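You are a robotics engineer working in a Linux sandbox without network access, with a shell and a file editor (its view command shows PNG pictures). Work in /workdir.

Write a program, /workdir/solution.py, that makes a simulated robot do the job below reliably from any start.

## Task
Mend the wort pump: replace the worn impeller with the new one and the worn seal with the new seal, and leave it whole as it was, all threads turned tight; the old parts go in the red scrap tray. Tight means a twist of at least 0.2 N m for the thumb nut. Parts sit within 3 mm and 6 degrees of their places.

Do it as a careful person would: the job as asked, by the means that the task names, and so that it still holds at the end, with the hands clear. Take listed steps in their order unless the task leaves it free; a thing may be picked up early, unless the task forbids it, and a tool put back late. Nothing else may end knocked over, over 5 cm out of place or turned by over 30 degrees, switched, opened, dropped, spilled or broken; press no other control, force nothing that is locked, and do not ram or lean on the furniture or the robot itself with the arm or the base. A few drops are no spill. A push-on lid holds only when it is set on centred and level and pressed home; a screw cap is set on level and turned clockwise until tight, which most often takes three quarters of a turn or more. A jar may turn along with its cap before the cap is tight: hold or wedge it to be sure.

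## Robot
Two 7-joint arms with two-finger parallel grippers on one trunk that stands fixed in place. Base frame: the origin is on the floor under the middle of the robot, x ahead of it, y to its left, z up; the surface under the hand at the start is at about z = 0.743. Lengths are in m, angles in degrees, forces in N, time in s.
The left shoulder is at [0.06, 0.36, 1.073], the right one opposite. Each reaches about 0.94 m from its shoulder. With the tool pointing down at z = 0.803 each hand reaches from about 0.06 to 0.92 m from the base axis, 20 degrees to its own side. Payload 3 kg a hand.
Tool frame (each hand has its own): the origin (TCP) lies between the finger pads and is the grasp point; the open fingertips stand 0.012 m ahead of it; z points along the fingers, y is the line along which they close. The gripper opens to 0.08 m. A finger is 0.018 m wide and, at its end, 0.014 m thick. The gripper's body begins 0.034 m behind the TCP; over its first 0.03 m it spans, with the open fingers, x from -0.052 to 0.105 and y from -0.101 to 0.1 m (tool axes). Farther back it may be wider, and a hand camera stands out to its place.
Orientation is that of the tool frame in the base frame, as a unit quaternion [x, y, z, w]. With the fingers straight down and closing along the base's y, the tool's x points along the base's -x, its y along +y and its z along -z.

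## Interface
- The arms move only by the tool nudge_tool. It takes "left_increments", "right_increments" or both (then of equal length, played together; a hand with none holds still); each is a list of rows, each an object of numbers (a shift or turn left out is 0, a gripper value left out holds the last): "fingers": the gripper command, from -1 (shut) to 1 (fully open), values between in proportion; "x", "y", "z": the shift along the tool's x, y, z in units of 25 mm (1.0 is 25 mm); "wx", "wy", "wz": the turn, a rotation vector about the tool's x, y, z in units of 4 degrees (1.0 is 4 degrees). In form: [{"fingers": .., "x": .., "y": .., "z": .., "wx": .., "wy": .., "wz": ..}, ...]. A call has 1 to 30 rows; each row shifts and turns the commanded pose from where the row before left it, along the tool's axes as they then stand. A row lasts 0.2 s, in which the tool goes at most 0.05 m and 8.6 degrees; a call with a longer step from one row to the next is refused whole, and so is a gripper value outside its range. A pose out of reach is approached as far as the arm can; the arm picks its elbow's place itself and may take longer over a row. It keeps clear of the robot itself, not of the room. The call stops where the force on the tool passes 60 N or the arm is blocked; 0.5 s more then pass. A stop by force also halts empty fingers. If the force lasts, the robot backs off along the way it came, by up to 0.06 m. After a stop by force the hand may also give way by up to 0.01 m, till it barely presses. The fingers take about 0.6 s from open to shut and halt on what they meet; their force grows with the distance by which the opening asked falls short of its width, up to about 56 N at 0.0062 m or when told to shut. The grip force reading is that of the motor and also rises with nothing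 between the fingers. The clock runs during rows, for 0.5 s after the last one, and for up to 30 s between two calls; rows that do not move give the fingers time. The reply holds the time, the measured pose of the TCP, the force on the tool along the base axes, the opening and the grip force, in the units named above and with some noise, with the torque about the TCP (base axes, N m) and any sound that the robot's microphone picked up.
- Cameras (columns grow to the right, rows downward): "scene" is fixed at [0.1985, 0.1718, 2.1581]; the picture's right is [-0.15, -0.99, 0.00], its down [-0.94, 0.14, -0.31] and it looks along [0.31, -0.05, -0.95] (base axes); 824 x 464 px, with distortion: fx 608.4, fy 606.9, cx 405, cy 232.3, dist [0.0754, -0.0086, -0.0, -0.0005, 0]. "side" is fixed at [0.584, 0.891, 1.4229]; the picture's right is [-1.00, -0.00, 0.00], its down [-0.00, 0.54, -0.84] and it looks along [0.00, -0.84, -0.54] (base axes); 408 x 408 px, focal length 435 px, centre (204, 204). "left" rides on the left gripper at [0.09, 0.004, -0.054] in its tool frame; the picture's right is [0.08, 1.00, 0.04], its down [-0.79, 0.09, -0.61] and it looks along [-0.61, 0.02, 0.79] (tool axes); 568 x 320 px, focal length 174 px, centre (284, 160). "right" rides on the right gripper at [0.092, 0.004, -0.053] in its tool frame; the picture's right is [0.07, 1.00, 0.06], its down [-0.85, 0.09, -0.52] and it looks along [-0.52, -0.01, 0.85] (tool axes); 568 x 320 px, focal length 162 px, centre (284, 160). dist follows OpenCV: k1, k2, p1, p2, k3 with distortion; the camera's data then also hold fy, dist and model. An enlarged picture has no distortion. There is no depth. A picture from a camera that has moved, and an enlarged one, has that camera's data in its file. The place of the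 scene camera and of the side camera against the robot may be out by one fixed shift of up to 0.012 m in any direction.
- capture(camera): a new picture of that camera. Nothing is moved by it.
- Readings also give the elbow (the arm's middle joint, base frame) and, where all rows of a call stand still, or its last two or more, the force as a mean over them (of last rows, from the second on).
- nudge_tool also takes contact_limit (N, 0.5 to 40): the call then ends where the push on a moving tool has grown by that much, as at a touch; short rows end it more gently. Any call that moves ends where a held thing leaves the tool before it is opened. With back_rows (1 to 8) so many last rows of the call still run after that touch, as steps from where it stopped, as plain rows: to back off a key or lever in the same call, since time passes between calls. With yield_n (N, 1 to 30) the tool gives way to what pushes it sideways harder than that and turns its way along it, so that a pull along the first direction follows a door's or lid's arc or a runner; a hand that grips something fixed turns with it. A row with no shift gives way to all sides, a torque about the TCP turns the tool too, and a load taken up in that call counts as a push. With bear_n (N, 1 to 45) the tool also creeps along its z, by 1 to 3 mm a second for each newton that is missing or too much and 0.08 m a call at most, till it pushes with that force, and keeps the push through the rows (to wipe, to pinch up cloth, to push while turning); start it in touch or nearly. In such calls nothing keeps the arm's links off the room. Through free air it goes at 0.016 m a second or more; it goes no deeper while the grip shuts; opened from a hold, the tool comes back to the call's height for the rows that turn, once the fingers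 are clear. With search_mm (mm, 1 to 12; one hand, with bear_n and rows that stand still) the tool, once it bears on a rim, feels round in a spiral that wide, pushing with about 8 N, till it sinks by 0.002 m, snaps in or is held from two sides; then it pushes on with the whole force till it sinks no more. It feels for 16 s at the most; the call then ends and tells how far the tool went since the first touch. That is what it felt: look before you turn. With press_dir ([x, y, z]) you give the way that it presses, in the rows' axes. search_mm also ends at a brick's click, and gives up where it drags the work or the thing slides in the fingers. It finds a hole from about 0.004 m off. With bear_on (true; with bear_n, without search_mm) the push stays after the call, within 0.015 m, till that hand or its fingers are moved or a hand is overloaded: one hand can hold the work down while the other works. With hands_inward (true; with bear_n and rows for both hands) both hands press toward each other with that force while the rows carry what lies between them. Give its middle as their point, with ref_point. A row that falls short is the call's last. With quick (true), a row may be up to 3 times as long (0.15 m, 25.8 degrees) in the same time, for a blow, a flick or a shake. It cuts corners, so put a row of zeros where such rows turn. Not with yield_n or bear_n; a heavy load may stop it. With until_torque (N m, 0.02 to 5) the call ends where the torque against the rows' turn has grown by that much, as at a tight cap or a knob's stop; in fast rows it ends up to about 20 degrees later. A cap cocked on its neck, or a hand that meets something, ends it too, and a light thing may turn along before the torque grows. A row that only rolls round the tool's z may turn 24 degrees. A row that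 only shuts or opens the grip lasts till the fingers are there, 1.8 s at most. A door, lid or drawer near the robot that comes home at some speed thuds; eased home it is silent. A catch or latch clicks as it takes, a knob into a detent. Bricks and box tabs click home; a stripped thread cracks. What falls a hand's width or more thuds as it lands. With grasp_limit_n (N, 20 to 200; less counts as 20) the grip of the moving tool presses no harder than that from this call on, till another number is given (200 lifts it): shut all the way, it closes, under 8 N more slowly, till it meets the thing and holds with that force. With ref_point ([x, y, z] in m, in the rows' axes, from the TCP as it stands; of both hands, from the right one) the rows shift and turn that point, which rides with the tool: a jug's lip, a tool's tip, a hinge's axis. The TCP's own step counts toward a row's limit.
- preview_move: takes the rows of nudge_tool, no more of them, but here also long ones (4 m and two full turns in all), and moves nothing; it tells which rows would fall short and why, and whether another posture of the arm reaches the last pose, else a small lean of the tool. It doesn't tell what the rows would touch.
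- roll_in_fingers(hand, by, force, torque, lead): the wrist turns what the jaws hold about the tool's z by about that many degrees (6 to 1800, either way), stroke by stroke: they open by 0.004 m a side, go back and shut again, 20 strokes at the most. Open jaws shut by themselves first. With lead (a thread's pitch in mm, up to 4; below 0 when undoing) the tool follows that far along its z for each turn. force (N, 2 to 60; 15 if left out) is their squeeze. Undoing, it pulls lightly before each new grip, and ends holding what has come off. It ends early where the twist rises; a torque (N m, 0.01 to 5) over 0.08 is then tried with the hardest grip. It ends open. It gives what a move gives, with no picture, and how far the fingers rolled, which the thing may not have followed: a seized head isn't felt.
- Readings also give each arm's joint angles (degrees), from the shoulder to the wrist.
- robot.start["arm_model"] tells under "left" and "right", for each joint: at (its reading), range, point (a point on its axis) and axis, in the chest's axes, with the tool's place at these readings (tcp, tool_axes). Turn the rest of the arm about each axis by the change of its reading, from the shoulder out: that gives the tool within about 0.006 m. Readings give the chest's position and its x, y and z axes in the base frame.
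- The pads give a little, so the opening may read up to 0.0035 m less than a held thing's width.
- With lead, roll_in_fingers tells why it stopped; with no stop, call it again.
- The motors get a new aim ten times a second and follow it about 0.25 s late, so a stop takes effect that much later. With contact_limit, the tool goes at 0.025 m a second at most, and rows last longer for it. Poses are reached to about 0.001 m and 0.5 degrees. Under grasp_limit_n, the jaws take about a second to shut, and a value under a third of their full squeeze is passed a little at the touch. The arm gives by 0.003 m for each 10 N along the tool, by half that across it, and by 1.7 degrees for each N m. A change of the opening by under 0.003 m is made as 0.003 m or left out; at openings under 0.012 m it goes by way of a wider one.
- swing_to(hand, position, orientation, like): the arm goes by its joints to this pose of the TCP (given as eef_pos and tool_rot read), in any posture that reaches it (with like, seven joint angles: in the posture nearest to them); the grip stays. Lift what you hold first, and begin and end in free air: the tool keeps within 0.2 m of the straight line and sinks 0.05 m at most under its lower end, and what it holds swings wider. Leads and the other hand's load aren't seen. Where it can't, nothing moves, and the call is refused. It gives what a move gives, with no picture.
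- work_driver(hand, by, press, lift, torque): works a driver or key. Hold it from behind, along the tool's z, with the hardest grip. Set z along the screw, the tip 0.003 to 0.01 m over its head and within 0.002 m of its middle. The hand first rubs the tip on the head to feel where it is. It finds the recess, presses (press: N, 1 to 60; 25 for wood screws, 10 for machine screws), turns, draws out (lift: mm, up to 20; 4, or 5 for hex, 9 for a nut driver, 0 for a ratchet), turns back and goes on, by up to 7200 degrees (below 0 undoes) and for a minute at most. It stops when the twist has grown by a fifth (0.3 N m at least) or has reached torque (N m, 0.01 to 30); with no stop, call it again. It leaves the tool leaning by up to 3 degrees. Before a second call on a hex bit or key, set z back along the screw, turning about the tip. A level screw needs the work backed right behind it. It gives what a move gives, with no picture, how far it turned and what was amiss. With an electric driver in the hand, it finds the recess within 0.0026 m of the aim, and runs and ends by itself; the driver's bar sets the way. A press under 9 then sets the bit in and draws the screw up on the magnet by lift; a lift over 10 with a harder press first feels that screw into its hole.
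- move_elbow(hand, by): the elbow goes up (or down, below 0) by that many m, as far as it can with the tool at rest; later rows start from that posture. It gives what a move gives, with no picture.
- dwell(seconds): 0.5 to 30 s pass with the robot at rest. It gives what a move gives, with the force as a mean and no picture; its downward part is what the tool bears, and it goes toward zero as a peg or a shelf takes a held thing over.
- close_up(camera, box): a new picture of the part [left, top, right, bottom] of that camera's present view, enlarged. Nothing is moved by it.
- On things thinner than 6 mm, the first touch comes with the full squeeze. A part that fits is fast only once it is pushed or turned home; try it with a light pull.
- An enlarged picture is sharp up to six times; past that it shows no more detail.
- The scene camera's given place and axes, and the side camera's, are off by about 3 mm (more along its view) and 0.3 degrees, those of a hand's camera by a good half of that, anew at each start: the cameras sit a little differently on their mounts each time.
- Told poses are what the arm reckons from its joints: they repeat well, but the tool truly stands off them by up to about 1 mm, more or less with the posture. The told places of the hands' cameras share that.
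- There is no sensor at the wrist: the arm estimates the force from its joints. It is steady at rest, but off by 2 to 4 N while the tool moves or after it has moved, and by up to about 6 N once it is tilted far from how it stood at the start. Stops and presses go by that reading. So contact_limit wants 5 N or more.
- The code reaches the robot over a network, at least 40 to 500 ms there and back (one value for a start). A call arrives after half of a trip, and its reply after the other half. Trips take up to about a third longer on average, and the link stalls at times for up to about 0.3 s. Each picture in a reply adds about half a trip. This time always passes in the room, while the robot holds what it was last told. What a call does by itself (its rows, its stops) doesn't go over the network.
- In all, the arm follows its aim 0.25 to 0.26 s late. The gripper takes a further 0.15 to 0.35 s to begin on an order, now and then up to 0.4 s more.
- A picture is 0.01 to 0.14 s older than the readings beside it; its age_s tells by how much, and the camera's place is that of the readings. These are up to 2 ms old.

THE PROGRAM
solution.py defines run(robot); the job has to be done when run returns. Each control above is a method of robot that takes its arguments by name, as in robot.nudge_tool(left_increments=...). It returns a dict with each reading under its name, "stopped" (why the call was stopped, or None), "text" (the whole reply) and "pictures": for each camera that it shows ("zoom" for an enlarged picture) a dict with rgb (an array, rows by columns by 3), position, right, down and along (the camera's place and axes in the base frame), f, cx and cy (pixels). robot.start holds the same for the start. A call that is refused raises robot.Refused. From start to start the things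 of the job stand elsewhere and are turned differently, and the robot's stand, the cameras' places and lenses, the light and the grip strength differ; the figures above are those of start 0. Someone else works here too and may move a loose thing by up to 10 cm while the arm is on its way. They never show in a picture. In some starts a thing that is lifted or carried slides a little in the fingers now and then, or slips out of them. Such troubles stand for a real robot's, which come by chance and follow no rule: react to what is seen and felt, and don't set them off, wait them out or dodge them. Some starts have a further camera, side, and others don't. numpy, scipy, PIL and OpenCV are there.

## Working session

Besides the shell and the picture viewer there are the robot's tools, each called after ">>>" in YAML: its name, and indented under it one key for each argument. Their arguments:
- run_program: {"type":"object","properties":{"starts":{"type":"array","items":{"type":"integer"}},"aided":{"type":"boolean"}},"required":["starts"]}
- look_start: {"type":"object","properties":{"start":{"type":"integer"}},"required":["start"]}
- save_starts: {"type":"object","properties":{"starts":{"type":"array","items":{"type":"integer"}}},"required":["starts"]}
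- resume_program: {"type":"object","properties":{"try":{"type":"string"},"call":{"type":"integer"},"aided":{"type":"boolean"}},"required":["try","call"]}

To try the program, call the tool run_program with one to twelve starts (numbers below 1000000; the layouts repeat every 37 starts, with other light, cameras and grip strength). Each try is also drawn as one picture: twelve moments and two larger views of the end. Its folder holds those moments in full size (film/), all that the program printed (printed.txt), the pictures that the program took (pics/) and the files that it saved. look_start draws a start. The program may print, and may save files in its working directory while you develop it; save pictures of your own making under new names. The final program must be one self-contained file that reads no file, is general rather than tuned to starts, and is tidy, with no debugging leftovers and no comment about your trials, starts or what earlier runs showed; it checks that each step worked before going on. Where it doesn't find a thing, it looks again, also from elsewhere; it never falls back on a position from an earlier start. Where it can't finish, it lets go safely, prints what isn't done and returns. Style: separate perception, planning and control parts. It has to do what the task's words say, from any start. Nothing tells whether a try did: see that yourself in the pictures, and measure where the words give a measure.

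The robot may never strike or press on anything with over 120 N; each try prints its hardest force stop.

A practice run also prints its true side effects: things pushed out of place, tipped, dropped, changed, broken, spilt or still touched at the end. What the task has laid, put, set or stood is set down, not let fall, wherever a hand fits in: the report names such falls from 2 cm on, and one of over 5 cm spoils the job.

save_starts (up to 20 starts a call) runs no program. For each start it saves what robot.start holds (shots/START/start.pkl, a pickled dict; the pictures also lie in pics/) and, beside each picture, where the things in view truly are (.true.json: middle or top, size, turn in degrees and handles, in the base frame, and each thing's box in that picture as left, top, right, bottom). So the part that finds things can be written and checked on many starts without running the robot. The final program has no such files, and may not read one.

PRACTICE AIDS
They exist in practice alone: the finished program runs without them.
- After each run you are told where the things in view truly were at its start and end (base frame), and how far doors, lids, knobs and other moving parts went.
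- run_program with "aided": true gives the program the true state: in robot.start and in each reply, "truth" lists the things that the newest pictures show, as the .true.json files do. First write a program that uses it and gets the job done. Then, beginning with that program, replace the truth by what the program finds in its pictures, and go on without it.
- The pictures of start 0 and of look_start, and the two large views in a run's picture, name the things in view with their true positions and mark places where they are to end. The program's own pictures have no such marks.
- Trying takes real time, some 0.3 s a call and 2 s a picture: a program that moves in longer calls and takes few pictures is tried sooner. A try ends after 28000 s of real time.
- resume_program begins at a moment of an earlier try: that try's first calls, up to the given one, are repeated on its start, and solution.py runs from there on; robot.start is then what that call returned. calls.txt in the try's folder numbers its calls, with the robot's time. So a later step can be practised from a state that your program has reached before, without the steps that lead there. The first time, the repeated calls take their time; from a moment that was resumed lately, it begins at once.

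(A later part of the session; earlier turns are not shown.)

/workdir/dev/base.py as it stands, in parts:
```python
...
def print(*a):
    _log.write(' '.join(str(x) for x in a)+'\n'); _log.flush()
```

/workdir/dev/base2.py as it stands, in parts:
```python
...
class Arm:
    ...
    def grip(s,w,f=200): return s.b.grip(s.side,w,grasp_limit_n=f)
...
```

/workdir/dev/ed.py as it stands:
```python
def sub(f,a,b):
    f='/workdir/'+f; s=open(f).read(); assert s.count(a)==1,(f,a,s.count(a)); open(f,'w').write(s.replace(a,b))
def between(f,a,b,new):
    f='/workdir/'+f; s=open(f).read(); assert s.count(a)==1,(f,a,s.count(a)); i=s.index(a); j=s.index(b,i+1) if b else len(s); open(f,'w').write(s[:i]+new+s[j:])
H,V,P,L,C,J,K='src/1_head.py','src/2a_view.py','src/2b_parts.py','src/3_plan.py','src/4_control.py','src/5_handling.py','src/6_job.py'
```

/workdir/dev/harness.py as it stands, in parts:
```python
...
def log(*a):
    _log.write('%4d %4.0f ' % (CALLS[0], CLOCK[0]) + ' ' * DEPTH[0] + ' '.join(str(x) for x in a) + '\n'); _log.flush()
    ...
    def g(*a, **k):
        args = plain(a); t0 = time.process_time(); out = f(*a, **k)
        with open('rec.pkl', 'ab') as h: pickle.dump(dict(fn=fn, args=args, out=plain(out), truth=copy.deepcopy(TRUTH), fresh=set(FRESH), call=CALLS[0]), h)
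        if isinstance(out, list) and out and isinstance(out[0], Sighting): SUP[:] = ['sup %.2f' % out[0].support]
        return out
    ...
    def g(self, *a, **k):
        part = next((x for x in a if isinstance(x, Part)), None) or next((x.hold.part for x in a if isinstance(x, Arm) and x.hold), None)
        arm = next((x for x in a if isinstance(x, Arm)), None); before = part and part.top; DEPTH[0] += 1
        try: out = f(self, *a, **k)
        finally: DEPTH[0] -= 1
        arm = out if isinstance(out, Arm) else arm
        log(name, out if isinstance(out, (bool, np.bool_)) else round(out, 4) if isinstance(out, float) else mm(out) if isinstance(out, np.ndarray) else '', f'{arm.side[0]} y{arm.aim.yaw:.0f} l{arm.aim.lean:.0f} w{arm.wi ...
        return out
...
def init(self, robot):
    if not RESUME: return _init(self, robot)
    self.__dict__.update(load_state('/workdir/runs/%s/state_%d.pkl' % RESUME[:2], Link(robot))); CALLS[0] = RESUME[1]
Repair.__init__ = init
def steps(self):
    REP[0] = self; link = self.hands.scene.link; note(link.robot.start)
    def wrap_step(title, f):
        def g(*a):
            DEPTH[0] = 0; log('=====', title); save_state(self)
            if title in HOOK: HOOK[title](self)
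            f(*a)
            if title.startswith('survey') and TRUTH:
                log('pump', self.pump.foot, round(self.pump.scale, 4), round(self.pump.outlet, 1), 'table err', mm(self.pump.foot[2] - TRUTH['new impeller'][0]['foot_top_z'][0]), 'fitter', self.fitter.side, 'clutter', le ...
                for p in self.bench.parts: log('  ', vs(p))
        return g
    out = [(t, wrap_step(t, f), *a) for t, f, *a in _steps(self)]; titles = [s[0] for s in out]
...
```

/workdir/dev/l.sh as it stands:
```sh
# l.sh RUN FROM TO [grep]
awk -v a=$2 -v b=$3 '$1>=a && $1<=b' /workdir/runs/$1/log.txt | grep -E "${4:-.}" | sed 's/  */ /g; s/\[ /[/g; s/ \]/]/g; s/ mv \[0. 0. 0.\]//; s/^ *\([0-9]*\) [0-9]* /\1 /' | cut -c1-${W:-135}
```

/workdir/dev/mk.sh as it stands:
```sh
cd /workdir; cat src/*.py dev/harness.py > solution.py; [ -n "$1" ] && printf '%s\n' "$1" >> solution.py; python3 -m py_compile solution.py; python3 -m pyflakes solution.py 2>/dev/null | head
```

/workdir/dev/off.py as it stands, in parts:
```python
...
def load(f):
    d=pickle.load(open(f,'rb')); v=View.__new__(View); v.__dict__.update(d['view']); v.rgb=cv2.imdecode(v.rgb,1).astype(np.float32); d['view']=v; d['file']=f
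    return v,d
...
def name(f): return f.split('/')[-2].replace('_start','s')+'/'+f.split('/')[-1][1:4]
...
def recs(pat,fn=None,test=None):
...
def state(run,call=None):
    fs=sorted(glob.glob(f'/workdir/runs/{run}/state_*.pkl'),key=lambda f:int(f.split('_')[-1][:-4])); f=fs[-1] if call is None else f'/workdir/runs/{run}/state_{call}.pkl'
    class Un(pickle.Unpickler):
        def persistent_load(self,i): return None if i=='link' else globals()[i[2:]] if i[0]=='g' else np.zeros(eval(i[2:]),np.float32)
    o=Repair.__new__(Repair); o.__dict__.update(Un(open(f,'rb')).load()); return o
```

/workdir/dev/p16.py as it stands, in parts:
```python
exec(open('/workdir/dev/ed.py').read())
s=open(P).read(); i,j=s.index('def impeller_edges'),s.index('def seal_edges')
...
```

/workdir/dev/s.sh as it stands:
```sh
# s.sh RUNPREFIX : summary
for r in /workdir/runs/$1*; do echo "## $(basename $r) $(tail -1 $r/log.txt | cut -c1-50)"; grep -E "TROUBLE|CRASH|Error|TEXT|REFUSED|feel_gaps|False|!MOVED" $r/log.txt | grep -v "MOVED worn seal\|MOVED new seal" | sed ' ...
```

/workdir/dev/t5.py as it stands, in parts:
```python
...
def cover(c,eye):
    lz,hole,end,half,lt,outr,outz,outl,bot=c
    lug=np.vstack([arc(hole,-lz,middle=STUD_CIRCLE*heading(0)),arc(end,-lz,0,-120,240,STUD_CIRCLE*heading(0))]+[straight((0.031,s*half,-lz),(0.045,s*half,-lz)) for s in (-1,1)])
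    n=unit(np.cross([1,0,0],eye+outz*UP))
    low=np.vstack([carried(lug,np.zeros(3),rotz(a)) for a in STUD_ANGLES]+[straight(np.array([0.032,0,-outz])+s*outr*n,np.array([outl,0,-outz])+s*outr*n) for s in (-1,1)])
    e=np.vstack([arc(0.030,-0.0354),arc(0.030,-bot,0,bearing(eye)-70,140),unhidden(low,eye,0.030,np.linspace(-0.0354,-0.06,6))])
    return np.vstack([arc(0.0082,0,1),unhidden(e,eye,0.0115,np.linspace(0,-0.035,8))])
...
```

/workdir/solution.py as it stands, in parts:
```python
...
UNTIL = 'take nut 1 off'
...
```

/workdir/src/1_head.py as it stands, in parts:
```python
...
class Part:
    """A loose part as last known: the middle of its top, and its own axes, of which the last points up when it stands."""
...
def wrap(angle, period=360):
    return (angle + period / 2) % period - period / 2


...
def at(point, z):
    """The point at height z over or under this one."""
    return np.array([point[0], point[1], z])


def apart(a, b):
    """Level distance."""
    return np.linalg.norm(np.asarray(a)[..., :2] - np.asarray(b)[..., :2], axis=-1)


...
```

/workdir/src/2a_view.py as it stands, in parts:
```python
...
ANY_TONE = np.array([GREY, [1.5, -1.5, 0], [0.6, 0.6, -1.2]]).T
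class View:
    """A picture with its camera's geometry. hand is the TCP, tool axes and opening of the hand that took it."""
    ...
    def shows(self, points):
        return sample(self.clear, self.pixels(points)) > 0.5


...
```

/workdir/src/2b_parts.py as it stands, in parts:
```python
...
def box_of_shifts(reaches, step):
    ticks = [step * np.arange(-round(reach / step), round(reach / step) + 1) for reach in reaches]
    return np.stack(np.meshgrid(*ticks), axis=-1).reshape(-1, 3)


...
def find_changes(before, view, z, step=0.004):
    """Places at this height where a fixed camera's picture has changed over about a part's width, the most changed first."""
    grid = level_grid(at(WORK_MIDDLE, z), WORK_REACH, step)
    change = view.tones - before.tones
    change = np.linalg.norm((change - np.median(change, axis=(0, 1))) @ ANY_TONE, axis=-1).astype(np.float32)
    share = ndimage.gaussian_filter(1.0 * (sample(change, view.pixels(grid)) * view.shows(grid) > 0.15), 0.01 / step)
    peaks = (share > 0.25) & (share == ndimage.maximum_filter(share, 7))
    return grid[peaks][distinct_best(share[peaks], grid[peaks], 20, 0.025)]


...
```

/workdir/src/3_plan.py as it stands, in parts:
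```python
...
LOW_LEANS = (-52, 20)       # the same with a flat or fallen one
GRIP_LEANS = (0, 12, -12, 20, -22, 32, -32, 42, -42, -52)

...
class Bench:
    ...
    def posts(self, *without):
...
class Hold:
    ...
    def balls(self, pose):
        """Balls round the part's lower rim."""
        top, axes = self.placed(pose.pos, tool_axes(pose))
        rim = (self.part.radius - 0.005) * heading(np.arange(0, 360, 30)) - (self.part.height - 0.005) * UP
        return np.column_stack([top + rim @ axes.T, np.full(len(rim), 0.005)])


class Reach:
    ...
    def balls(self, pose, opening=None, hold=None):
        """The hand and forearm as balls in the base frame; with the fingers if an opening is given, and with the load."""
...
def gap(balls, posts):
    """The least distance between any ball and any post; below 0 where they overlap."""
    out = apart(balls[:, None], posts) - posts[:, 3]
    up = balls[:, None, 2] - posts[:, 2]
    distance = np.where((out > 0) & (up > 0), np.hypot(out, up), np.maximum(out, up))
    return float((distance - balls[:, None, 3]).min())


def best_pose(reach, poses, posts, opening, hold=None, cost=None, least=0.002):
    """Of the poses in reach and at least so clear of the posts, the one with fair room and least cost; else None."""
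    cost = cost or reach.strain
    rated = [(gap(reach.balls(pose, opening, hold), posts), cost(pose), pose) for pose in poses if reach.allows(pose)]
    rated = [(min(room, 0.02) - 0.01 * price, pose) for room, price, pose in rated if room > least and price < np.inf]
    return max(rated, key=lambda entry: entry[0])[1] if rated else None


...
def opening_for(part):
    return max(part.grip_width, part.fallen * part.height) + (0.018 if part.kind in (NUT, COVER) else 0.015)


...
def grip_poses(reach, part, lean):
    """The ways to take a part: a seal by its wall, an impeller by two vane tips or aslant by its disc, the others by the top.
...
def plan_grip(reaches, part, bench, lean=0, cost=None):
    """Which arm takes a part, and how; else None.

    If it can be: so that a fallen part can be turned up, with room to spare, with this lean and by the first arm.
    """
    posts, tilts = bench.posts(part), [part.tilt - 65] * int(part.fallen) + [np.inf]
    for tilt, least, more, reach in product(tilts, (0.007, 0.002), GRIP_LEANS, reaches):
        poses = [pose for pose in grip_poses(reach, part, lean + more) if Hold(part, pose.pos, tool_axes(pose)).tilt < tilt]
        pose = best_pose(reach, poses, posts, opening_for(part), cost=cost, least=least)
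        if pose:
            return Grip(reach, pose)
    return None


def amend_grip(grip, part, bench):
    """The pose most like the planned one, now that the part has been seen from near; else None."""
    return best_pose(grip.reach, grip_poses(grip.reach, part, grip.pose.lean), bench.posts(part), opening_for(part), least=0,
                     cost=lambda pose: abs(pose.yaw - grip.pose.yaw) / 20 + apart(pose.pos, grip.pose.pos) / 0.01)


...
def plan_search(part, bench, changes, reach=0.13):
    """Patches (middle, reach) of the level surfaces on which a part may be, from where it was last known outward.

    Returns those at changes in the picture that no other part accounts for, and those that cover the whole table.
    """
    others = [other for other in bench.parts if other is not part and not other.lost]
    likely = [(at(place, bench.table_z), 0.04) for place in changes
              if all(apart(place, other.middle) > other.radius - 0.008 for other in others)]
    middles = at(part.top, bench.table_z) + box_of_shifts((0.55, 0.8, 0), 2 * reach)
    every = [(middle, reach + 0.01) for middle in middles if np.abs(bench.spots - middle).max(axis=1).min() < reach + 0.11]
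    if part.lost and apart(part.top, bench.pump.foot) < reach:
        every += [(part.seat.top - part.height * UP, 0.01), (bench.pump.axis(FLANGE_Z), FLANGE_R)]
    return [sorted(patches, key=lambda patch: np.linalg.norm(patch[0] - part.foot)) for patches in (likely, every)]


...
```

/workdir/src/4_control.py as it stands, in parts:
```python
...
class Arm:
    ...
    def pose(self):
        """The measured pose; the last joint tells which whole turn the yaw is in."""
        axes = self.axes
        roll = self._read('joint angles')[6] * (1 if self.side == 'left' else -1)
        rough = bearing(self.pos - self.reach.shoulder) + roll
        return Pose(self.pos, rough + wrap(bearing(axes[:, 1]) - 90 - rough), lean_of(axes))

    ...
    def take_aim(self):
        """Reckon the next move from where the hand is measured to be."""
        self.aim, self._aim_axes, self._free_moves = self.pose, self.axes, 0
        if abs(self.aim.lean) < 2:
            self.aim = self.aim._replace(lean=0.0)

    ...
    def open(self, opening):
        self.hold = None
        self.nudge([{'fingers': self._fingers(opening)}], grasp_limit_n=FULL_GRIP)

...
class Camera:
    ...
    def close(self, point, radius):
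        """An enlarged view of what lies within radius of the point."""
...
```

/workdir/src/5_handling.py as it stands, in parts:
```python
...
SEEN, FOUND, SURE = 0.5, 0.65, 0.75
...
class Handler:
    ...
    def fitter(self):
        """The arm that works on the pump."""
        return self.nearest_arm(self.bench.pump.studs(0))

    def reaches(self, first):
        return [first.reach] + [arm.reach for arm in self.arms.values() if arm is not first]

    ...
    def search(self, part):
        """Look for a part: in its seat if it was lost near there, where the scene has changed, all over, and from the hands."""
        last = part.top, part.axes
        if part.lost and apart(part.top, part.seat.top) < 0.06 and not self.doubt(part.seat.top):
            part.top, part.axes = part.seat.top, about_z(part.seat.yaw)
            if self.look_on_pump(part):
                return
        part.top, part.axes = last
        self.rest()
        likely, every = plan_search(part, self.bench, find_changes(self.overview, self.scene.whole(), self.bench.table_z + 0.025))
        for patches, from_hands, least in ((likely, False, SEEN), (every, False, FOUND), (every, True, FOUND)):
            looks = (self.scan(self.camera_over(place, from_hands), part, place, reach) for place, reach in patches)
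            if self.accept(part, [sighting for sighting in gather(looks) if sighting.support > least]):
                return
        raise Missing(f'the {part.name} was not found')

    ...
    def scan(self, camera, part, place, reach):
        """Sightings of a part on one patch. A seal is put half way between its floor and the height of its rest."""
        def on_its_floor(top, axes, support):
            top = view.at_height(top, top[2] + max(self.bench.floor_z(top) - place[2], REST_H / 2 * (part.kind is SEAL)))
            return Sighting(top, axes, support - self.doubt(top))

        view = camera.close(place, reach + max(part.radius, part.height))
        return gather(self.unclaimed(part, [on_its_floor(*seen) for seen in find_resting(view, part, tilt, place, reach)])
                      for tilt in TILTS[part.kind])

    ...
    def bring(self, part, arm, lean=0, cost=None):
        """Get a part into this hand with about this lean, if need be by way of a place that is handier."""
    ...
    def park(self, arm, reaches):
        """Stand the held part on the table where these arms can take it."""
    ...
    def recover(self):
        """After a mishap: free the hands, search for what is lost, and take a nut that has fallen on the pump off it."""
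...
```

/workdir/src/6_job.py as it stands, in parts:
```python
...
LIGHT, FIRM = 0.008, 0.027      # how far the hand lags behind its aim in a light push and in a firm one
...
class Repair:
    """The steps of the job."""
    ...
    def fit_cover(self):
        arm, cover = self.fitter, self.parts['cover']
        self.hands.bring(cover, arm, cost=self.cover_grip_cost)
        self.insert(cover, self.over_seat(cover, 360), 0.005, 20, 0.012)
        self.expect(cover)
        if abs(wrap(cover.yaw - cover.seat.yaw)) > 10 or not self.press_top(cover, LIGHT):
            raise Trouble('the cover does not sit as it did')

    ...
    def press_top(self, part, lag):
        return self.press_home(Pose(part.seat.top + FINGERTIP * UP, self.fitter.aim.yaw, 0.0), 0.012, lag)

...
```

```bash
cd /workdir && cat > dev/p17.py <<'E'
exec(open('/workdir/dev/ed.py').read())
sub(L,"GRIP_LEANS = (0, 12, -12, 20, -22, 32, -32, 42, -42, -52)","GRIP_LEANS = (0, 12, -12, 20, -22, 26, 32, -32, 42, -42, -52)")
sub(P,'''    change = view.tones - before.tones
    change = np.linalg.norm((change - np.median(change, axis=(0, 1))) @ ANY_TONE, axis=-1).astype(np.float32)
''','''    change = cv2.GaussianBlur(np.log((view.rgb + 40) / (before.rgb + 40)), (0, 0), 1.2)
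    change = np.linalg.norm((change - np.median(change, axis=(0, 1))) @ ANY_TONE, axis=-1).astype(np.float32)
''')
sub(P,"view.shows(grid) > 0.15)","view.shows(grid) > 0.12)")
between(L,'''    others = [other for other in bench.parts if other is not part and not other.lost]
    likely''','    if part.lost and apart(part.top, bench.pump.foot)','''    def on_table(middles, half):
        return [(middle, half) for middle in middles if np.abs(bench.spots - middle).max(axis=1).min() < half + 0.1]

    others = [other for other in bench.parts if other is not part and not other.lost]
    likely = on_table([at(place, bench.table_z) for place in changes
                       if all(apart(place, other.middle) > other.radius - 0.005 for other in others)], 0.04)
    every = on_table(at(part.top, bench.table_z) + box_of_shifts((0.55, 0.8, 0), 2 * reach), reach + 0.01)
''')
sub(J,'''        for patches, from_hands, least in ((likely, False, SEEN), (every, False, FOUND), (every, True, FOUND)):
''','''        for patches, from_hands in ((likely, False), (likely[:4], True), (every, False), (every, True)):
''')
sub(J,"if sighting.support > least]","if sighting.support > FOUND]")
sub(J,"where the scene has changed, all over, and from the hands.","where the scene has changed, and then all over.")
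sub(K,'''        if abs(wrap(cover.yaw - cover.seat.yaw)) > 10 or not self.press_top(cover, LIGHT):
''','''        seated = apart(cover.top, cover.seat.top) < 0.003 or self.press_top(cover, LIGHT)
        if not seated or abs(wrap(cover.yaw - cover.seat.yaw)) > 10:
''')
E
python3 dev/p17.py; cat > dev/t60.py <<'E'
exec(open('/workdir/dev/off.py').read())
r=state('058_start27'); b=r.bench; p=r.parts['new impeller']; t=time.time(); g=plan_grip(r.hands.reaches(r.hands.arms['left']),p,b); print(g.pose,gap(g.reach.balls(g.pose,0.06),b.posts(p)),time.time()-t)
print([len(find_changes(*r['args'])) for r in recs('058*',['find_changes'])])
E
python3 dev/t60.py; ls runs/057_start25/state* runs/057_start27/state* runs/057_start2/state* runs/057_start31/state* | tr '\n' ' ' | sed 's/runs.057_start//g; s/.state//g; s/.pkl//g'
```

```text
Pose(pos=array([ 0.858 , -0.0427,  0.7772]), yaw=np.float64(195.5120997467381), lean=-52) 0.004055498396304008 0.17012619972229004
[0, 0, 0, 0, 0, 0, 0, 0, 0, 0, 0, 0, 0, 0, 0, 0, 0, 0, 0, 0, 0, 0, 0, 0]
2_0 2_103 2_174 2_245 2_264 2_319 2_33 25_0 25_1072 25_168 25_239 25_258 25_303 25_36 25_529 25_735 25_92 27_0 27_101 27_1597 27_178 27_242 27_261 27_279 27_318 27_32 27_353 27_372 31_0 31_172 31_236 31_255 31_275 31_31 31_340 31_94 
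```

```bash
cd /workdir && cat > dev/p18.py <<'E'
exec(open('/workdir/dev/ed.py').read())
sub(L,"(0.007, 0.002), GRIP_LEANS","(0.007, 0.002, -0.002), GRIP_LEANS")
sub(L,'''    return best_pose(grip.reach, grip_poses(grip.reach, part, grip.pose.lean), bench.posts(part), opening_for(part), least=0,
''','''    return best_pose(grip.reach, grip_poses(grip.reach, part, grip.pose.lean), bench.posts(part), opening_for(part), least=-0.003,
''')
sub('dev/harness.py','''; CALLS[0] = RESUME[1]
''','''; CALLS[0] = RESUME[1]
    import glob
    ov = getattr(self.hands, 'overview', None); run = '/workdir/runs/' + RESUME[0]
    if ov is None:
        with open(run + '/rec.pkl', 'rb') as h:
            rs = [pickle.load(h) for _ in range(6)]
        ov = View.__new__(View); ov.__dict__.update([r for r in rs if r['fn'] == 'map_table'][-1]['args'][0][0][1])
    if not hasattr(ov, 'file'):
        cs = [int(l.split()[0]) for l in open(run + '/calls.txt') if 'capture' in l or 'close_up' in l]
        fs = sorted([f for f in glob.glob(run + '/pics/*.png') if '/000_' not in f.split('pics')[1]], key=lambda f: int(os.path.basename(f).split('_')[0]))
        ov.file = dict(zip(cs[::-1], fs[::-1]))[ov.call]
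    ov.rgb = cv2.imread(ov.file)[:, :, ::-1].astype(np.float32); self.hands.overview = ov
''')
E
python3 dev/p18.py; cat > dev/x1.py <<'E'
RESUME = ('057_start25', 258, 'scrap the worn impeller'); UNTIL = 'scrap the worn impeller'; CAP[:] = [250, 12]
def scrap_impeller(self):
    h, p = self.hands, self.parts['worn impeller']
    if p.fitted:
        CALLS[0] = 269
        for a in h.arms.values(): a.take_aim()
        p.top, p.fitted, p.lost, p.felt = self.fitter.pos, False, True, False
        h.recover()
        Part.worn = property(lambda self: sys._getframe(1).f_code.co_name != '__init__' and self.name.startswith('worn'))
    h.bring(p, self.fitter); h.park(self.fitter, [self.fitter.reach])
Repair.scrap_impeller = scrap_impeller
E
sh dev/mk.sh "$(cat dev/x1.py)"
```

```text
(no output)
```

>>> resume_program:
  try: "057_start25"
  call: 269
  aided: true

```text
start 25: the program ran to its end; ended at 735 s after 79 calls; force stops 0; side effects: none; picture: runs/059_start25/film.png
truly, at the start (base frame, m): new impeller middle [0.87, 0.382, 0.773], turned 23.0 degrees; new seal middle [0.805, 0.486, 0.769], turned -13.0 degrees; pump cover middle [0.714, 0.26, 0.933], turned -82.0 degrees; thumb nut middle [0.766, 0.251, 0.931], turned -98.0 degrees; thumb nut middle [0.706, 0.321, 0.931], turned -145.0 degrees; thumb nut middle [0.667, 0.237, 0.929], turned -140.0 degrees; scrap tray top [0.703, -0.149, 0.754], turned -68.0 degrees
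truly, at the end (base frame, m): 
The pump is mended.
```

```bash
cd /workdir && R=$(ls -t runs | head -1); echo $R; W=150 sh dev/l.sh $R 0 9999 | head -40
```

```text
059_start25
258 ===== scrap the worn impeller
282 accept False worn impeller [0.696 0.128 0.975] tilt 0/180 ERR [164.7 -74.4 201.6] dy -12.0 search 0.00
295 accept True worn impeller [0.531 0.202 0.773] tilt 180/180 ERR [-0.3 -0. -0.4] dy -28.6 mv [-165. 74.4 -248.] search 0.67
299 accept True worn impeller [0.53 0.199 0.773] tilt 180/180 ERR [-0.6 -2.9 -0.4] dy 29.7 mv [-0.3 -2.8 0.] confirm 0.79
303 gauge l y-90 l20 w32.5 worn impeller [0.53 0.199 0.773] tilt 180/180 ERR [-0.9 -2.9 -0.4] dy 29.7 sup 0.67
303 grasp True l y-90 l20 w32.5 worn impeller [0.53 0.199 0.773] tilt 180/180 ERR [-0.9 -2.9 -0.4] dy 29.7 
304 !MOVED thumb nut [0.531 0.17 0.772] -> [0.543 0.116 0.773] -35.0 58.0 180
306 gauge l y-120 l-52 w32.5 worn impeller [0.444 0.241 0.836] tilt 105/180 ERR [-87.1 37.6 10.4] dy 15.0 mv [-0.2 1.1 -1.1] sup 0.63
313 accept True worn impeller [0.434 0.231 0.771] tilt 78/180 ERR [-97.3 27.8 -54.7] dy 26.1 mv [-0.6 10.7 -19.4] confirm 0.59
315 accept True worn impeller [0.434 0.232 0.771] tilt 77/180 ERR [-97.4 28.6 -54.7] dy -8.9 mv [0.5 0.4 0.] confirm 0.84
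319 gauge l y-120 l12 w47.5 worn impeller [0.434 0.231 0.771] tilt 77/180 ERR [-97.2 28.5 -54.7] dy -8.9 sup 0.90
319 grasp True l y-120 l12 w47.5 worn impeller [0.434 0.231 0.771] tilt 77/180 ERR [-97.2 28.5 -54.7] dy -8.9 
322 gauge l y-135 l-62 w47.5 worn impeller [0.455 0.259 0.833] tilt 4/180 ERR [-76.5 56.4 7.5] dy 14.2 sup 0.93
329 accept True worn impeller [0.454 0.259 0.773] tilt 0/180 ERR [-76.7 55.9 -53.4] dy 10.0 mv [1.1 0.5 0.] confirm 0.86
332 accept True worn impeller [0.454 0.259 0.773] tilt 0/180 ERR [-76.8 55.9 -53.4] dy 12.5 mv [0.9 0.5 0.] confirm 0.81
337 gauge l y-65 l0 w46.5 worn impeller [0.454 0.259 0.773] tilt 0/180 ERR [-77.2 55.7 -53.4] dy 12.5 sup 0.43
337 grasp True l y-65 l0 w46.5 worn impeller [0.454 0.259 0.773] tilt 0/180 ERR [-77.2 55.7 -53.4] dy 12.5 
341 gauge l y-65 l0 w46.5 worn impeller [0.455 0.26 0.833] tilt 0/180 ERR [-75.8 57.1 6.8] dy 12.5 mv [0. -0.1 0.] sup 0.41
348 accept True worn impeller [0.456 0.259 0.773] tilt 0/180 ERR [-74.9 56.3 -53.4] dy 14.5 mv [0.5 -0.2 0.] confirm 0.83
```

```bash
cd /workdir && cat > dev/t60.py <<'E'
exec(open('/workdir/dev/off.py').read())
h=open('/workdir/runs/059_start25/rec.pkl','rb')
for i in range(60):
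    r=pickle.load(h)
    if r['call']>296: break
    if r['fn']=='find_changes': print(r['out'][:,:2].round(3).tolist())
    if r['fn']=='find_resting' and r['args'][2]==180: print(r['call'],r['args'][0][1]['cam'],r['args'][3][:2].round(3),[(s[1][0][:2].round(3).tolist(),round(float(s[1][2]),2)) for s in r['out'][:1]])
E
python3 dev/t60.py; head -3 runs/059_start25/calls.txt; tail -2 runs/059_start25/calls.txt; ls runs/059_start25/pics | head -8 | tr '\n' ' '
```

```text
[[0.592, 0.51], [0.536, 0.19], [0.724, 0.262], [0.756, 0.294], [0.76, 0.366], [0.832, 0.286], [0.532, 0.362], [0.624, 0.078], [0.788, 0.262], [0.724, 0.334]]
277 scene [0.788 0.262] [([0.748, 0.284], 0.37)]
278 scene [0.536 0.19 ] [([0.532, 0.201], 0.5)]
279 scene [0.756 0.294] [([0.758, 0.28], 0.33)]
280 scene [0.724 0.334] [([0.745, 0.303], 0.29)]
281 scene [0.832 0.286] [([0.8, 0.284], 0.17)]
282 scene [0.76  0.366] [([0.752, 0.342], 0.17)]
285 left [0.788 0.262] [([0.764, 0.272], 0.29)]
289 left [0.536 0.19 ] [([0.531, 0.202], 0.67)]
293 left [0.756 0.294] [([0.755, 0.286], 0.29)]
295 left [0.724 0.334] [([0.727, 0.305], 0.32)]
1 2.6 s nudge_tool
2 3.0 s close_up
3 8.1 s nudge_tool
347 734.7 s nudge_tool
348 735.1 s close_up
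321_scene.json 321_scene.png 322_zoom.json 322_zoom.png 323_zoom.json 323_zoom.png 324_zoom.json 324_zoom.png 
```

```bash
cd /workdir && cat > dev/p19.py <<'E'
exec(open('/workdir/dev/ed.py').read())
sub(J,"camera.close(place, reach + max(part.radius, part.height))","camera.close(place, max(reach, 0.12) + max(part.radius, part.height))")
E
python3 dev/p19.py; sh dev/mk.sh
```

```text
(no output)
```

>>> run_program:
  starts: [2,25,26,27,31,33,35,36]
  aided: true

```text
start 2: the program ran to its end; ended at 1775 s after 976 calls; force stops 0; side effects: none; picture: runs/060_start2/film.png
truly, at the start (base frame, m): new impeller middle [0.586, 0.45, 0.759], turned -157.0 degrees; new seal middle [0.72, 0.415, 0.757], turned -4.0 degrees; pump cover middle [0.673, 0.241, 0.899], turned -84.0 degrees; thumb nut middle [0.718, 0.23, 0.895], turned -84.0 degrees; thumb nut middle [0.668, 0.294, 0.895], turned -84.0 degrees; thumb nut middle [0.632, 0.222, 0.895], turned -84.0 degrees; scrap tray top [0.787, -0.171, 0.743], turned -66.0 degrees
truly, at the end (base frame, m): new impeller middle [0.673, 0.246, 0.865], turned -154.0 degrees; new seal middle [0.673, 0.246, 0.866], turned 34.0 degrees; pump cover middle [0.673, 0.24, 0.899], turned -84.0 degrees; thumb nut middle [0.718, 0.23, 0.895], turned 68.0 degrees; thumb nut middle [0.668, 0.294, 0.895], turned 150.0 degrees; thumb nut middle [0.632, 0.222, 0.895], turned 110.0 degrees; worn impeller middle [0.825, -0.154, 0.763], turned -132.0 degrees; worn seal middle [0.753, -0.196, 0.746], turned 162.0 degrees; scrap tray top [0.787, -0.171, 0.743], turned -66.0 degrees
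Setback: the cover slipped out of the fingers.
Setback: the nut 1 slipped out of the fingers.
Setback: the nut 1 slipped out of the fingers.
Setback: the nut 3 slipped out of the fingers.
The pump is mended.

start 25: the program ran to its end; ended at 1924 s after 917 calls; force stops 0; side effects: none; picture: runs/060_start25/film.png
truly, at the start (base frame, m): new impeller middle [0.87, 0.382, 0.773], turned 23.0 degrees; new seal middle [0.805, 0.486, 0.769], turned -13.0 degrees; pump cover middle [0.714, 0.26, 0.933], turned -82.0 degrees; thumb nut middle [0.766, 0.251, 0.931], turned -98.0 degrees; thumb nut middle [0.706, 0.321, 0.931], turned -145.0 degrees; thumb nut middle [0.667, 0.237, 0.929], turned -140.0 degrees; scrap tray top [0.703, -0.149, 0.754], turned -68.0 degrees
truly, at the end (base frame, m): new impeller middle [0.713, 0.267, 0.894], turned 30.0 degrees; new seal middle [0.714, 0.267, 0.895], turned -36.0 degrees; pump cover middle [0.714, 0.261, 0.933], turned -82.0 degrees; thumb nut middle [0.766, 0.251, 0.929], turned 93.0 degrees; thumb nut middle [0.706, 0.321, 0.929], turned 49.0 degrees; thumb nut middle [0.667, 0.237, 0.929], turned -103.0 degrees; worn impeller middle [0.659, -0.157, 0.777], turned -67.0 degrees; worn seal middle [0.742, -0.126, 0.756], turned -68.0 degrees; scrap tray top [0.703, -0.149, 0.754], turned -68.0 degrees
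Setback: the worn seal was not seen on the pump.
The pump is mended.

start 26: the program ran to its end; ended at 1597 s after 872 calls; force stops 0; side effects: none; picture: runs/060_start26/film.png
truly, at the start (base frame, m): new impeller middle [0.509, 0.178, 0.755], turned -89.0 degrees; new seal middle [0.75, 0.316, 0.751], turned 2.0 degrees; pump cover middle [0.633, 0.108, 0.905], turned -89.0 degrees; thumb nut middle [0.679, 0.092, 0.901], turned 72.0 degrees; thumb nut middle [0.632, 0.165, 0.901], turned -89.0 degrees; thumb nut middle [0.586, 0.092, 0.902], turned -129.0 degrees; worn seal middle [0.633, 0.114, 0.869], turned -89.0 degrees; scrap tray top [0.661, -0.274, 0.737], turned -68.0 degrees
truly, at the end (base frame, m): new impeller middle [0.632, 0.114, 0.868], turned -147.0 degrees; new seal middle [0.633, 0.114, 0.869], turned -27.0 degrees; pump cover middle [0.632, 0.108, 0.905], turned -89.0 degrees; thumb nut middle [0.679, 0.092, 0.901], turned -49.0 degrees; thumb nut middle [0.632, 0.165, 0.901], turned 71.0 degrees; thumb nut middle [0.586, 0.092, 0.901], turned -106.0 degrees; worn impeller middle [0.709, -0.255, 0.759], turned -119.0 degrees; worn seal middle [0.624, -0.3, 0.74], turned -110.0 degrees; scrap tray top [0.661, -0.274, 0.737], turned -68.0 degrees
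Setback: the nut 1 slipped out of the fingers.
Setback: the cover slipped out of the fingers.
The pump is mended.

start 27: the program ran to its end; ended at 2139 s after 993 calls; force stops 0; side effects: none; picture: runs/060_start27/film.png
truly, at the start (base frame, m): new impeller middle [0.858, -0.042, 0.759], turned 128.0 degrees; new seal middle [0.666, 0.319, 0.757], turned 26.0 degrees; pump cover middle [0.684, 0.067, 0.912], turned -79.0 degrees; thumb nut middle [0.733, 0.06, 0.908], turned 144.0 degrees; thumb nut middle [0.673, 0.124, 0.909], turned 48.0 degrees; thumb nut middle [0.64, 0.042, 0.909], turned -81.0 degrees; worn seal middle [0.683, 0.073, 0.876], turned -79.0 degrees; scrap tray top [0.782, -0.257, 0.741], turned -28.0 degrees
truly, at the end (base frame, m): new impeller middle [0.683, 0.073, 0.875], turned 162.0 degrees; new seal middle [0.683, 0.073, 0.876], turned 10.0 degrees; pump cover middle [0.684, 0.066, 0.912], turned -80.0 degrees; thumb nut middle [0.733, 0.06, 0.907], turned -80.0 degrees; thumb nut middle [0.673, 0.124, 0.907], turned -101.0 degrees; thumb nut middle [0.64, 0.042, 0.907], turned -146.0 degrees; worn impeller middle [0.759, -0.301, 0.763], turned -59.0 degrees; worn seal middle [0.811, -0.224, 0.743], turned -63.0 degrees; scrap tray top [0.782, -0.257, 0.741], turned -28.0 degrees
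Setback: the worn seal slipped out of the fingers.
The pump is mended.

start 31: the program ran to its end; ended at 2038 s after 617 calls; force stops 0; side effects: none; picture: runs/060_start31/film.png
truly, at the start (base frame, m): new impeller middle [0.924, 0.325, 0.753], turned -160.0 degrees; new seal middle [0.626, 0.314, 0.749], turned 28.0 degrees; pump cover middle [0.665, 0.146, 0.903], turned -79.0 degrees; thumb nut middle [0.713, 0.139, 0.899], turned 116.0 degrees; thumb nut middle [0.654, 0.202, 0.9], turned 43.0 degrees; thumb nut middle [0.622, 0.122, 0.9], turned 127.0 degrees; scrap tray top [0.649, -0.157, 0.735], turned -107.0 degrees; seal rest middle [0.63, 0.314, 0.739], turned -79.0 degrees
truly, at the end (base frame, m): new impeller middle [0.921, 0.299, 0.751], turned 167.0 degrees; new seal middle [0.626, 0.314, 0.749], turned 28.0 degrees; pump cover middle [0.442, 0.405, 0.764], turned -80.0 degrees; thumb nut middle [0.47, 0.094, 0.752], turned -141.0 degrees; thumb nut middle [0.486, 0.246, 0.752], turned -138.0 degrees; thumb nut middle [0.515, 0.004, 0.752], turned -54.0 degrees; worn impeller middle [0.609, -0.145, 0.756], turned -30.0 degrees; worn seal middle [0.694, -0.161, 0.737], turned -121.0 degrees; scrap tray top [0.649, -0.158, 0.735], turned -107.0 degrees
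Setback: the new impeller slipped out of the fingers.
solution.py:814: RuntimeWarning: invalid value encountered in arccos
  bends = [np.arccos((near ** 2 + length ** 2 - far ** 2) / (2 * near * length))
Setback: the left hand was stopped on its way: out of reach.
Setback: the left hand was stopped on its way: out of reach.
Setback: the left hand was stopped on its way: out of reach.
Setback: the left hand was stopped on its way: out of reach.
Not done: fit the new impeller, fit the new seal, put the cover on, put nut 1 on, put nut 2 on, put nut 3 on, tighten the nuts, draw the hands back.

start 33: the program ran to its end; ended at 2393 s after 804 calls; force stops 0; side effects: none; picture: runs/060_start33/film.png
truly, at the start (base frame, m): new impeller middle [0.589, 0.115, 0.758], turned -103.0 degrees; new seal middle [0.617, 0.283, 0.754], turned -157.0 degrees; pump cover middle [0.692, 0.076, 0.912], turned -78.0 degrees; thumb nut middle [0.742, 0.069, 0.908], turned -78.0 degrees; thumb nut middle [0.68, 0.133, 0.909], turned -166.0 degrees; thumb nut middle [0.648, 0.05, 0.909], turned -74.0 degrees; worn impeller middle [0.69, 0.081, 0.875], turned -78.0 degrees; scrap tray top [0.712, -0.213, 0.741], turned -29.0 degrees; seal rest middle [0.619, 0.285, 0.744], turned -60.0 degrees
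truly, at the end (base frame, m): new impeller middle [0.589, 0.115, 0.758], turned -103.0 degrees; new seal middle [0.617, 0.283, 0.754], turned -157.0 degrees; pump cover middle [0.426, -0.167, 0.77], turned -78.0 degrees; thumb nut middle [0.499, 0.003, 0.757], turned 28.0 degrees; thumb nut middle [0.574, -0.085, 0.757], turned 75.0 degrees; thumb nut middle [0.5, 0.185, 0.757], turned 121.0 degrees; worn impeller middle [0.694, -0.249, 0.763], turned -153.0 degrees; worn seal middle [0.744, -0.175, 0.743], turned -80.0 degrees; scrap tray top [0.712, -0.213, 0.741], turned -29.0 degrees
Setback: the new impeller could not be gripped.
Setback: cap reached.
Not done: fit the new impeller, fit the new seal, put the cover on, put nut 1 on, put nut 2 on, put nut 3 on, tighten the nuts, draw the hands back.

start 35: the program ran to its end; ended at 718 s after 439 calls; force stops 0; side effects: none; picture: runs/060_start35/film.png
truly, at the start (base frame, m): new impeller middle [0.639, 0.376, 0.755], turned -79.0 degrees; new seal middle [0.616, 0.493, 0.752], turned -143.0 degrees; pump cover middle [0.693, 0.252, 0.916], turned -77.0 degrees; thumb nut middle [0.745, 0.246, 0.913], turned -111.0 degrees; thumb nut middle [0.68, 0.311, 0.911], turned -77.0 degrees; thumb nut middle [0.648, 0.224, 0.911], turned 78.0 degrees; scrap tray top [0.73, -0.018, 0.736], turned -76.0 degrees
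truly, at the end (base frame, m): 
Setback: the nut 1 slipped out of the fingers.
Setback: the cover slipped out of the fingers.
Setback: the cover was not found.
Not done: take the cover off, scrap the worn impeller, scrap the worn seal, fit the new impeller, fit the new seal, put the cover on, put nut 1 on, put nut 2 on, put nut 3 on, tighten the nuts, draw the hands back.

start 36: the program ran to its end; ended at 2286 s after 677 calls; force stops 0; side effects: none; picture: runs/060_start36/film.png
truly, at the start (base frame, m): new impeller middle [0.577, 0.106, 0.761], turned -85.0 degrees; new seal middle [0.832, 0.177, 0.759], turned -22.0 degrees; pump cover middle [0.691, 0.013, 0.908], turned -100.0 degrees; thumb nut middle [0.733, -0.01, 0.904], turned -100.0 degrees; thumb nut middle [0.7, 0.068, 0.905], turned 25.0 degrees; thumb nut middle [0.643, 0.006, 0.904], turned -100.0 degrees; worn seal middle [0.692, 0.019, 0.873], turned -100.0 degrees; scrap tray top [0.559, -0.249, 0.744], turned -114.0 degrees
truly, at the end (base frame, m): new impeller middle [0.577, 0.106, 0.761], turned -85.0 degrees; new seal middle [0.832, 0.177, 0.759], turned -22.0 degrees; pump cover middle [0.484, 0.24, 0.772], turned -100.0 degrees; thumb nut middle [0.65, 0.216, 0.76], turned -52.0 degrees; thumb nut middle [0.501, -0.04, 0.76], turned -169.0 degrees; thumb nut middle [0.471, 0.066, 0.76], turned -69.0 degrees; worn impeller middle [0.691, 0.019, 0.91], turned -101.0 degrees; worn seal middle [0.692, 0.019, 0.873], turned -100.0 degrees; scrap tray top [0.559, -0.249, 0.744], turned -114.0 degrees
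Setback: the worn impeller slipped out of the fingers.
Setback: the worn impeller could not be gripped.
Setback: cap reached.
Not done: scrap the worn impeller, scrap the worn seal, fit the new impeller, fit the new seal, put the cover on, put nut 1 on, put nut 2 on, put nut 3 on, tighten the nuts, draw the hands back.
```

```bash
cd /workdir; sh dev/s.sh 060
```

```text
## 060_start2  973 1768 ===== draw the hands back
32 accept False new impeller [0.673 0.246 0.865] tilt 0/0 ERR [86.6 -203.9 106.] dy 13.0 search 0.00
32 accept False new impeller [0.673 0.246 0.865] tilt 0/0 ERR [86.6 -203.9 106.] dy 13.0 search 0.00
38 accept False new seal [0.673 0.246 0.866] tilt 0/0 ERR [-47.4 -168.9 109.4] search 0.00
38 accept False new seal [0.673 0.246 0.866] tilt 0/0 ERR [-47.4 -168.9 109.4] search 0.00
471 !MOVED pump cover [0.5143 -0.0087 0.77] -> [0.5186 0.0013 0.77] -84.0 -86.0 0
471 TROUBLE the cover slipped out of the fingers
513 !MOVED thumb nut [0.665 0.05 0.981] -> [0.695 0.05 0.765] 8.0 1.0 164
513 TEXT heard: thud
513 TROUBLE the nut 1 slipped out of the fingers
514 !MOVED thumb nut [0.695 0.05 0.765] -> [0.675 0.089 0.75] 1.0 35.0 77
537 !MOVED thumb nut [0.674 0.089 0.875] -> [0.652 0.052 0.763] 34.0 38.0 145
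537 TEXT heard: thud
## 060_start25  914 1918 ===== draw the hands back
32 accept False new impeller [0.713 0.266 0.894] tilt 0/0 ERR [-156.8 -115.9 120.7] dy 15.0 search 0.00
32 accept False new impeller [0.713 0.266 0.894] tilt 0/0 ERR [-156.8 -115.9 120.7] dy 15.0 search 0.00
37 accept False new seal [0.713 0.266 0.895] tilt 0/0 ERR [-91.8 -219.9 126.2] search 0.00
37 accept False new seal [0.713 0.266 0.895] tilt 0/0 ERR [-91.8 -219.9 126.2] search 0.00
346 accept False worn seal [0.7 0.246 0.88] tilt 21/20 ERR [-16.8 -0.2 -21.4] look_on_pump 0.00
346 TROUBLE the worn seal was not seen on the pump
368 grasp False l y-108 l0 w20.0 worn seal [0.71 0.253 0.907] tilt 15/20 ERR [-5.2 7.7 5.8] 
687 feel_gaps [1.2 1.3 1.3] 
914 feel_gaps [0. 0. 0.1] 
## 060_start26  869 1590 ===== draw the hands back
31 accept False new impeller [0.633 0.114 0.868] tilt 0/0 ERR [123.5 -64.1 113.5] dy -0.4 search 0.00
31 accept False new impeller [0.633 0.114 0.868] tilt 0/0 ERR [123.5 -64.1 113.5] dy -0.4 search 0.00
33 accept False new seal [0.633 0.114 0.87] tilt 0/0 ERR [-117.5 -202.1 118.9] search 0.00
33 accept False new seal [0.633 0.114 0.87] tilt 0/0 ERR [-117.5 -202.1 118.9] search 0.00
100 !MOVED thumb nut [0.586 0.092 0.902] -> [0.446 -0.009 0.754] -129.0 89.0 101
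100 TEXT heard: thud
100 TROUBLE the nut 1 slipped out of the fingers
101 !MOVED thumb nut [0.446 -0.009 0.754] -> [0.456 -0.013 0.745] 89.0 45.0 77
457 !MOVED pump cover [0.349 0.1263 0.766] -> [0.358 0.1293 0.766] -90.0 -90.0 0
457 TROUBLE the cover slipped out of the fingers
696 feel_gaps [1.3 1.3 1.3] 
869 feel_gaps [0.1 0.1 0.2] 
## 060_start27  990 2133 ===== draw the hands back
31 accept False new impeller [0.683 0.072 0.875] tilt 0/0 ERR [-175.3 114.2 115.6] dy -27.4 search 0.00
31 accept False new impeller [0.683 0.072 0.875] tilt 0/0 ERR [-175.3 114.2 115.6] dy -27.4 search 0.00
33 accept False new seal [0.683 0.072 0.876] tilt 0/0 ERR [16.7 -246.8 119.1] search 0.00
33 accept False new seal [0.683 0.072 0.876] tilt 0/0 ERR [16.7 -246.8 119.1] search 0.00
345 grasp False l y-111 l0 w20.5 worn seal [0.694 0.046 0.874] tilt 12/16 ERR [4. -5.7 -7.2] 
361 grasp False l y-57 l0 w20.3 worn seal [0.689 0.059 0.887] tilt 14/21 ERR [4. -6.2 5.2] 
412 TEXT heard: thud
412 TROUBLE the worn seal slipped out of the fingers
438 accept False worn seal [0.811 -0.222 0.744] tilt 0/0 ERR [0.5 1.8 0.5] confirm 0.00
512 press_home False z 7.8 
777 feel_gaps [1.7 1.9 1.9] 
990 feel_gaps [-0. -0. 0.2] 
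## 060_start31  608 2031 TROUBLE the left hand was stopped on its
31 accept False new impeller [0.663 0.152 0.866] tilt 0/0 ERR [-260.6 -173.4 113.3] dy 20.6 search 0.00
31 accept False new impeller [0.663 0.152 0.866] tilt 0/0 ERR [-260.6 -173.4 113.3] dy 20.6 search 0.00
36 accept False new seal [0.663 0.152 0.868] tilt 0/0 ERR [37.4 -162.4 118.7] search 0.00
36 accept False new seal [0.663 0.152 0.868] tilt 0/0 ERR [37.4 -162.4 118.7] search 0.00
315 accept False worn seal [0.692 -0.161 0.738] tilt 0/0 ERR [-2. -0.4 1.] confirm 0.00
328 !MOVED new impeller [0.924 0.326 0.753] -> [0.92 0.299 0.751] -160.0 166.0 78
328 TROUBLE the new impeller slipped out of the fingers
349 accept False new impeller [0.925 0.3 0.752] tilt 77/77 ERR [4.5 1. 0.8] dy -23.8 confirm 0.00
361 accept False new impeller [0.925 0.3 0.752] tilt 77/77 ERR [4.5 1. 0.8] dy -23.8 search 0.00
379 accept False new impeller [0.928 0.304 0.752] tilt 77/77 ERR [6.5 4.9 0.8] dy -27.9 search 0.00
398 accept False new impeller [0.922 0.3 0.752] tilt 78/77 ERR [0.8 0.8 0.8] dy -23.7 confirm 0.00
410 accept False new impeller [0.922 0.3 0.752] tilt 78/77 ERR [0.8 0.8 0.8] dy -23.7 search 0.00
## 060_start33  804 2380 TROUBLE cap reached
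31 accept False new impeller [0.691 0.083 0.875] tilt 0/0 ERR [102.5 -32.5 116.7] dy 25.8 search 0.00
31 accept False new impeller [0.691 0.083 0.875] tilt 0/0 ERR [102.5 -32.5 116.7] dy 25.8 search 0.00
33 accept False new seal [0.691 0.083 0.876] tilt 0/0 ERR [74.5 -200.5 122.2] search 0.00
33 accept False new seal [0.691 0.083 0.876] tilt 0/0 ERR [74.5 -200.5 122.2] search 0.00
342 accept False worn seal [0.743 -0.176 0.743] tilt 0/0 ERR [-0.8 -1. 0.1] confirm 0.00
354 grasp False l y-50 l12 w59.7 new impeller [0.589 0.116 0.759] tilt 0/0 ERR [-0.1 0.9 0.6] dy 0.7 
360 grasp False l y-49 l12 w59.7 new impeller [0.589 0.116 0.759] tilt 0/0 ERR [0.2 0.5 0.6] dy 0.8 
372 accept False new impeller [0.589 0.116 0.759] tilt 0/0 ERR [0.2 0.5 0.6] dy 0.8 search 0.00
383 accept False new impeller [0.589 0.116 0.759] tilt 0/0 ERR [0.2 0.5 0.6] dy 0.8 search 0.00
394 grasp False l y-50 l12 w59.7 new impeller [0.589 0.116 0.759] tilt 0/0 ERR [0.4 0.6 0.6] dy 0.7 
400 grasp False l y-49 l12 w59.7 new impeller [0.589 0.116 0.759] tilt 0/0 ERR [0.2 0.9 0.6] dy 0.6 
413 accept False new impeller [0.589 0.116 0.759] tilt 0/0 ERR [0.2 0.9 0.6] dy 0.6 search 0.00
## 060_start35  435  711 TROUBLE the cover was not found
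31 accept False new impeller [0.692 0.256 0.876] tilt 0/0 ERR [53.1 -120. 120.8] dy 1.4 search 0.00
31 accept False new impeller [0.692 0.256 0.876] tilt 0/0 ERR [53.1 -120. 120.8] dy 1.4 search 0.00
33 accept False new seal [0.692 0.256 0.877] tilt 0/0 ERR [76.1 -237. 125.4] search 0.00
33 accept False new seal [0.692 0.256 0.877] tilt 0/0 ERR [76.1 -237. 125.4] search 0.00
114 !MOVED thumb nut [0.648 0.224 0.911] -> [0.491 0.259 0.758] 78.0 -111.0 16
114 TROUBLE the nut 1 slipped out of the fingers
274 TEXT heard: thud
274 TROUBLE the cover slipped out of the fingers
288 accept False cover [0.573 0.227 0.97] tilt 0/0 ERR [-119. -30.9 54.4] dy -0.1 search 0.00
302 accept False cover [0.573 0.227 0.97] tilt 0/0 ERR [-119. -30.9 54.4] dy -0.1 search 0.00
329 accept False cover [0.573 0.227 0.97] tilt 0/0 ERR [-119. -30.9 54.4] dy -0.1 search 0.00
435 accept False cover [0.573 0.227 0.97] tilt 0/0 ERR [-119. -30.9 54.4] dy -0.1 search 0.00
## 060_start36  677 2212 TROUBLE cap reached
33 accept False new impeller [0.692 0.019 0.872] tilt 0/0 ERR [114.6 -87.3 111.4] dy -14.7 search 0.00
33 accept False new impeller [0.692 0.019 0.872] tilt 0/0 ERR [114.6 -87.3 111.4] dy -14.7 search 0.00
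35 accept False new seal [0.692 0.019 0.874] tilt 0/0 ERR [-140.4 -158.3 114.8] search 0.00
35 accept False new seal [0.692 0.019 0.874] tilt 0/0 ERR [-140.4 -158.3 114.8] search 0.00
287 TROUBLE the worn impeller slipped out of the fingers
296 accept False worn impeller [0.691 0.019 0.872] tilt 0/2 ERR [0.4 -1.4 -41.6] dy -10.0 look_on_pump 0.00
303 accept False worn impeller [0.692 0.018 0.937] tilt 0/2 ERR [0.9 -1.6 23.1] dy -10.1 search 0.00
322 accept False worn impeller [0.773 0.018 0.772] tilt 77/2 ERR [81.9 -1.7 -142.2] dy -12.5 search 0.00
335 accept False worn impeller [0.773 0.018 0.772] tilt 77/2 ERR [81.9 -1.7 -142.2] dy -12.5 search 0.00
344 accept False worn impeller [0.703 0.023 0.888] tilt 0/2 ERR [12.1 2.7 -26.1] dy -2.0 confirm 0.00
348 grasp False r y130 l0 w57.6 worn impeller [0.703 0.023 0.888] tilt 0/1 ERR [12.1 3.7 -22.1] dy -2.0 
350 accept False worn impeller [0.703 0.023 0.888] tilt 0/1 ERR [12.1 3.7 -22.1] dy -2.0 confirm 0.00
```

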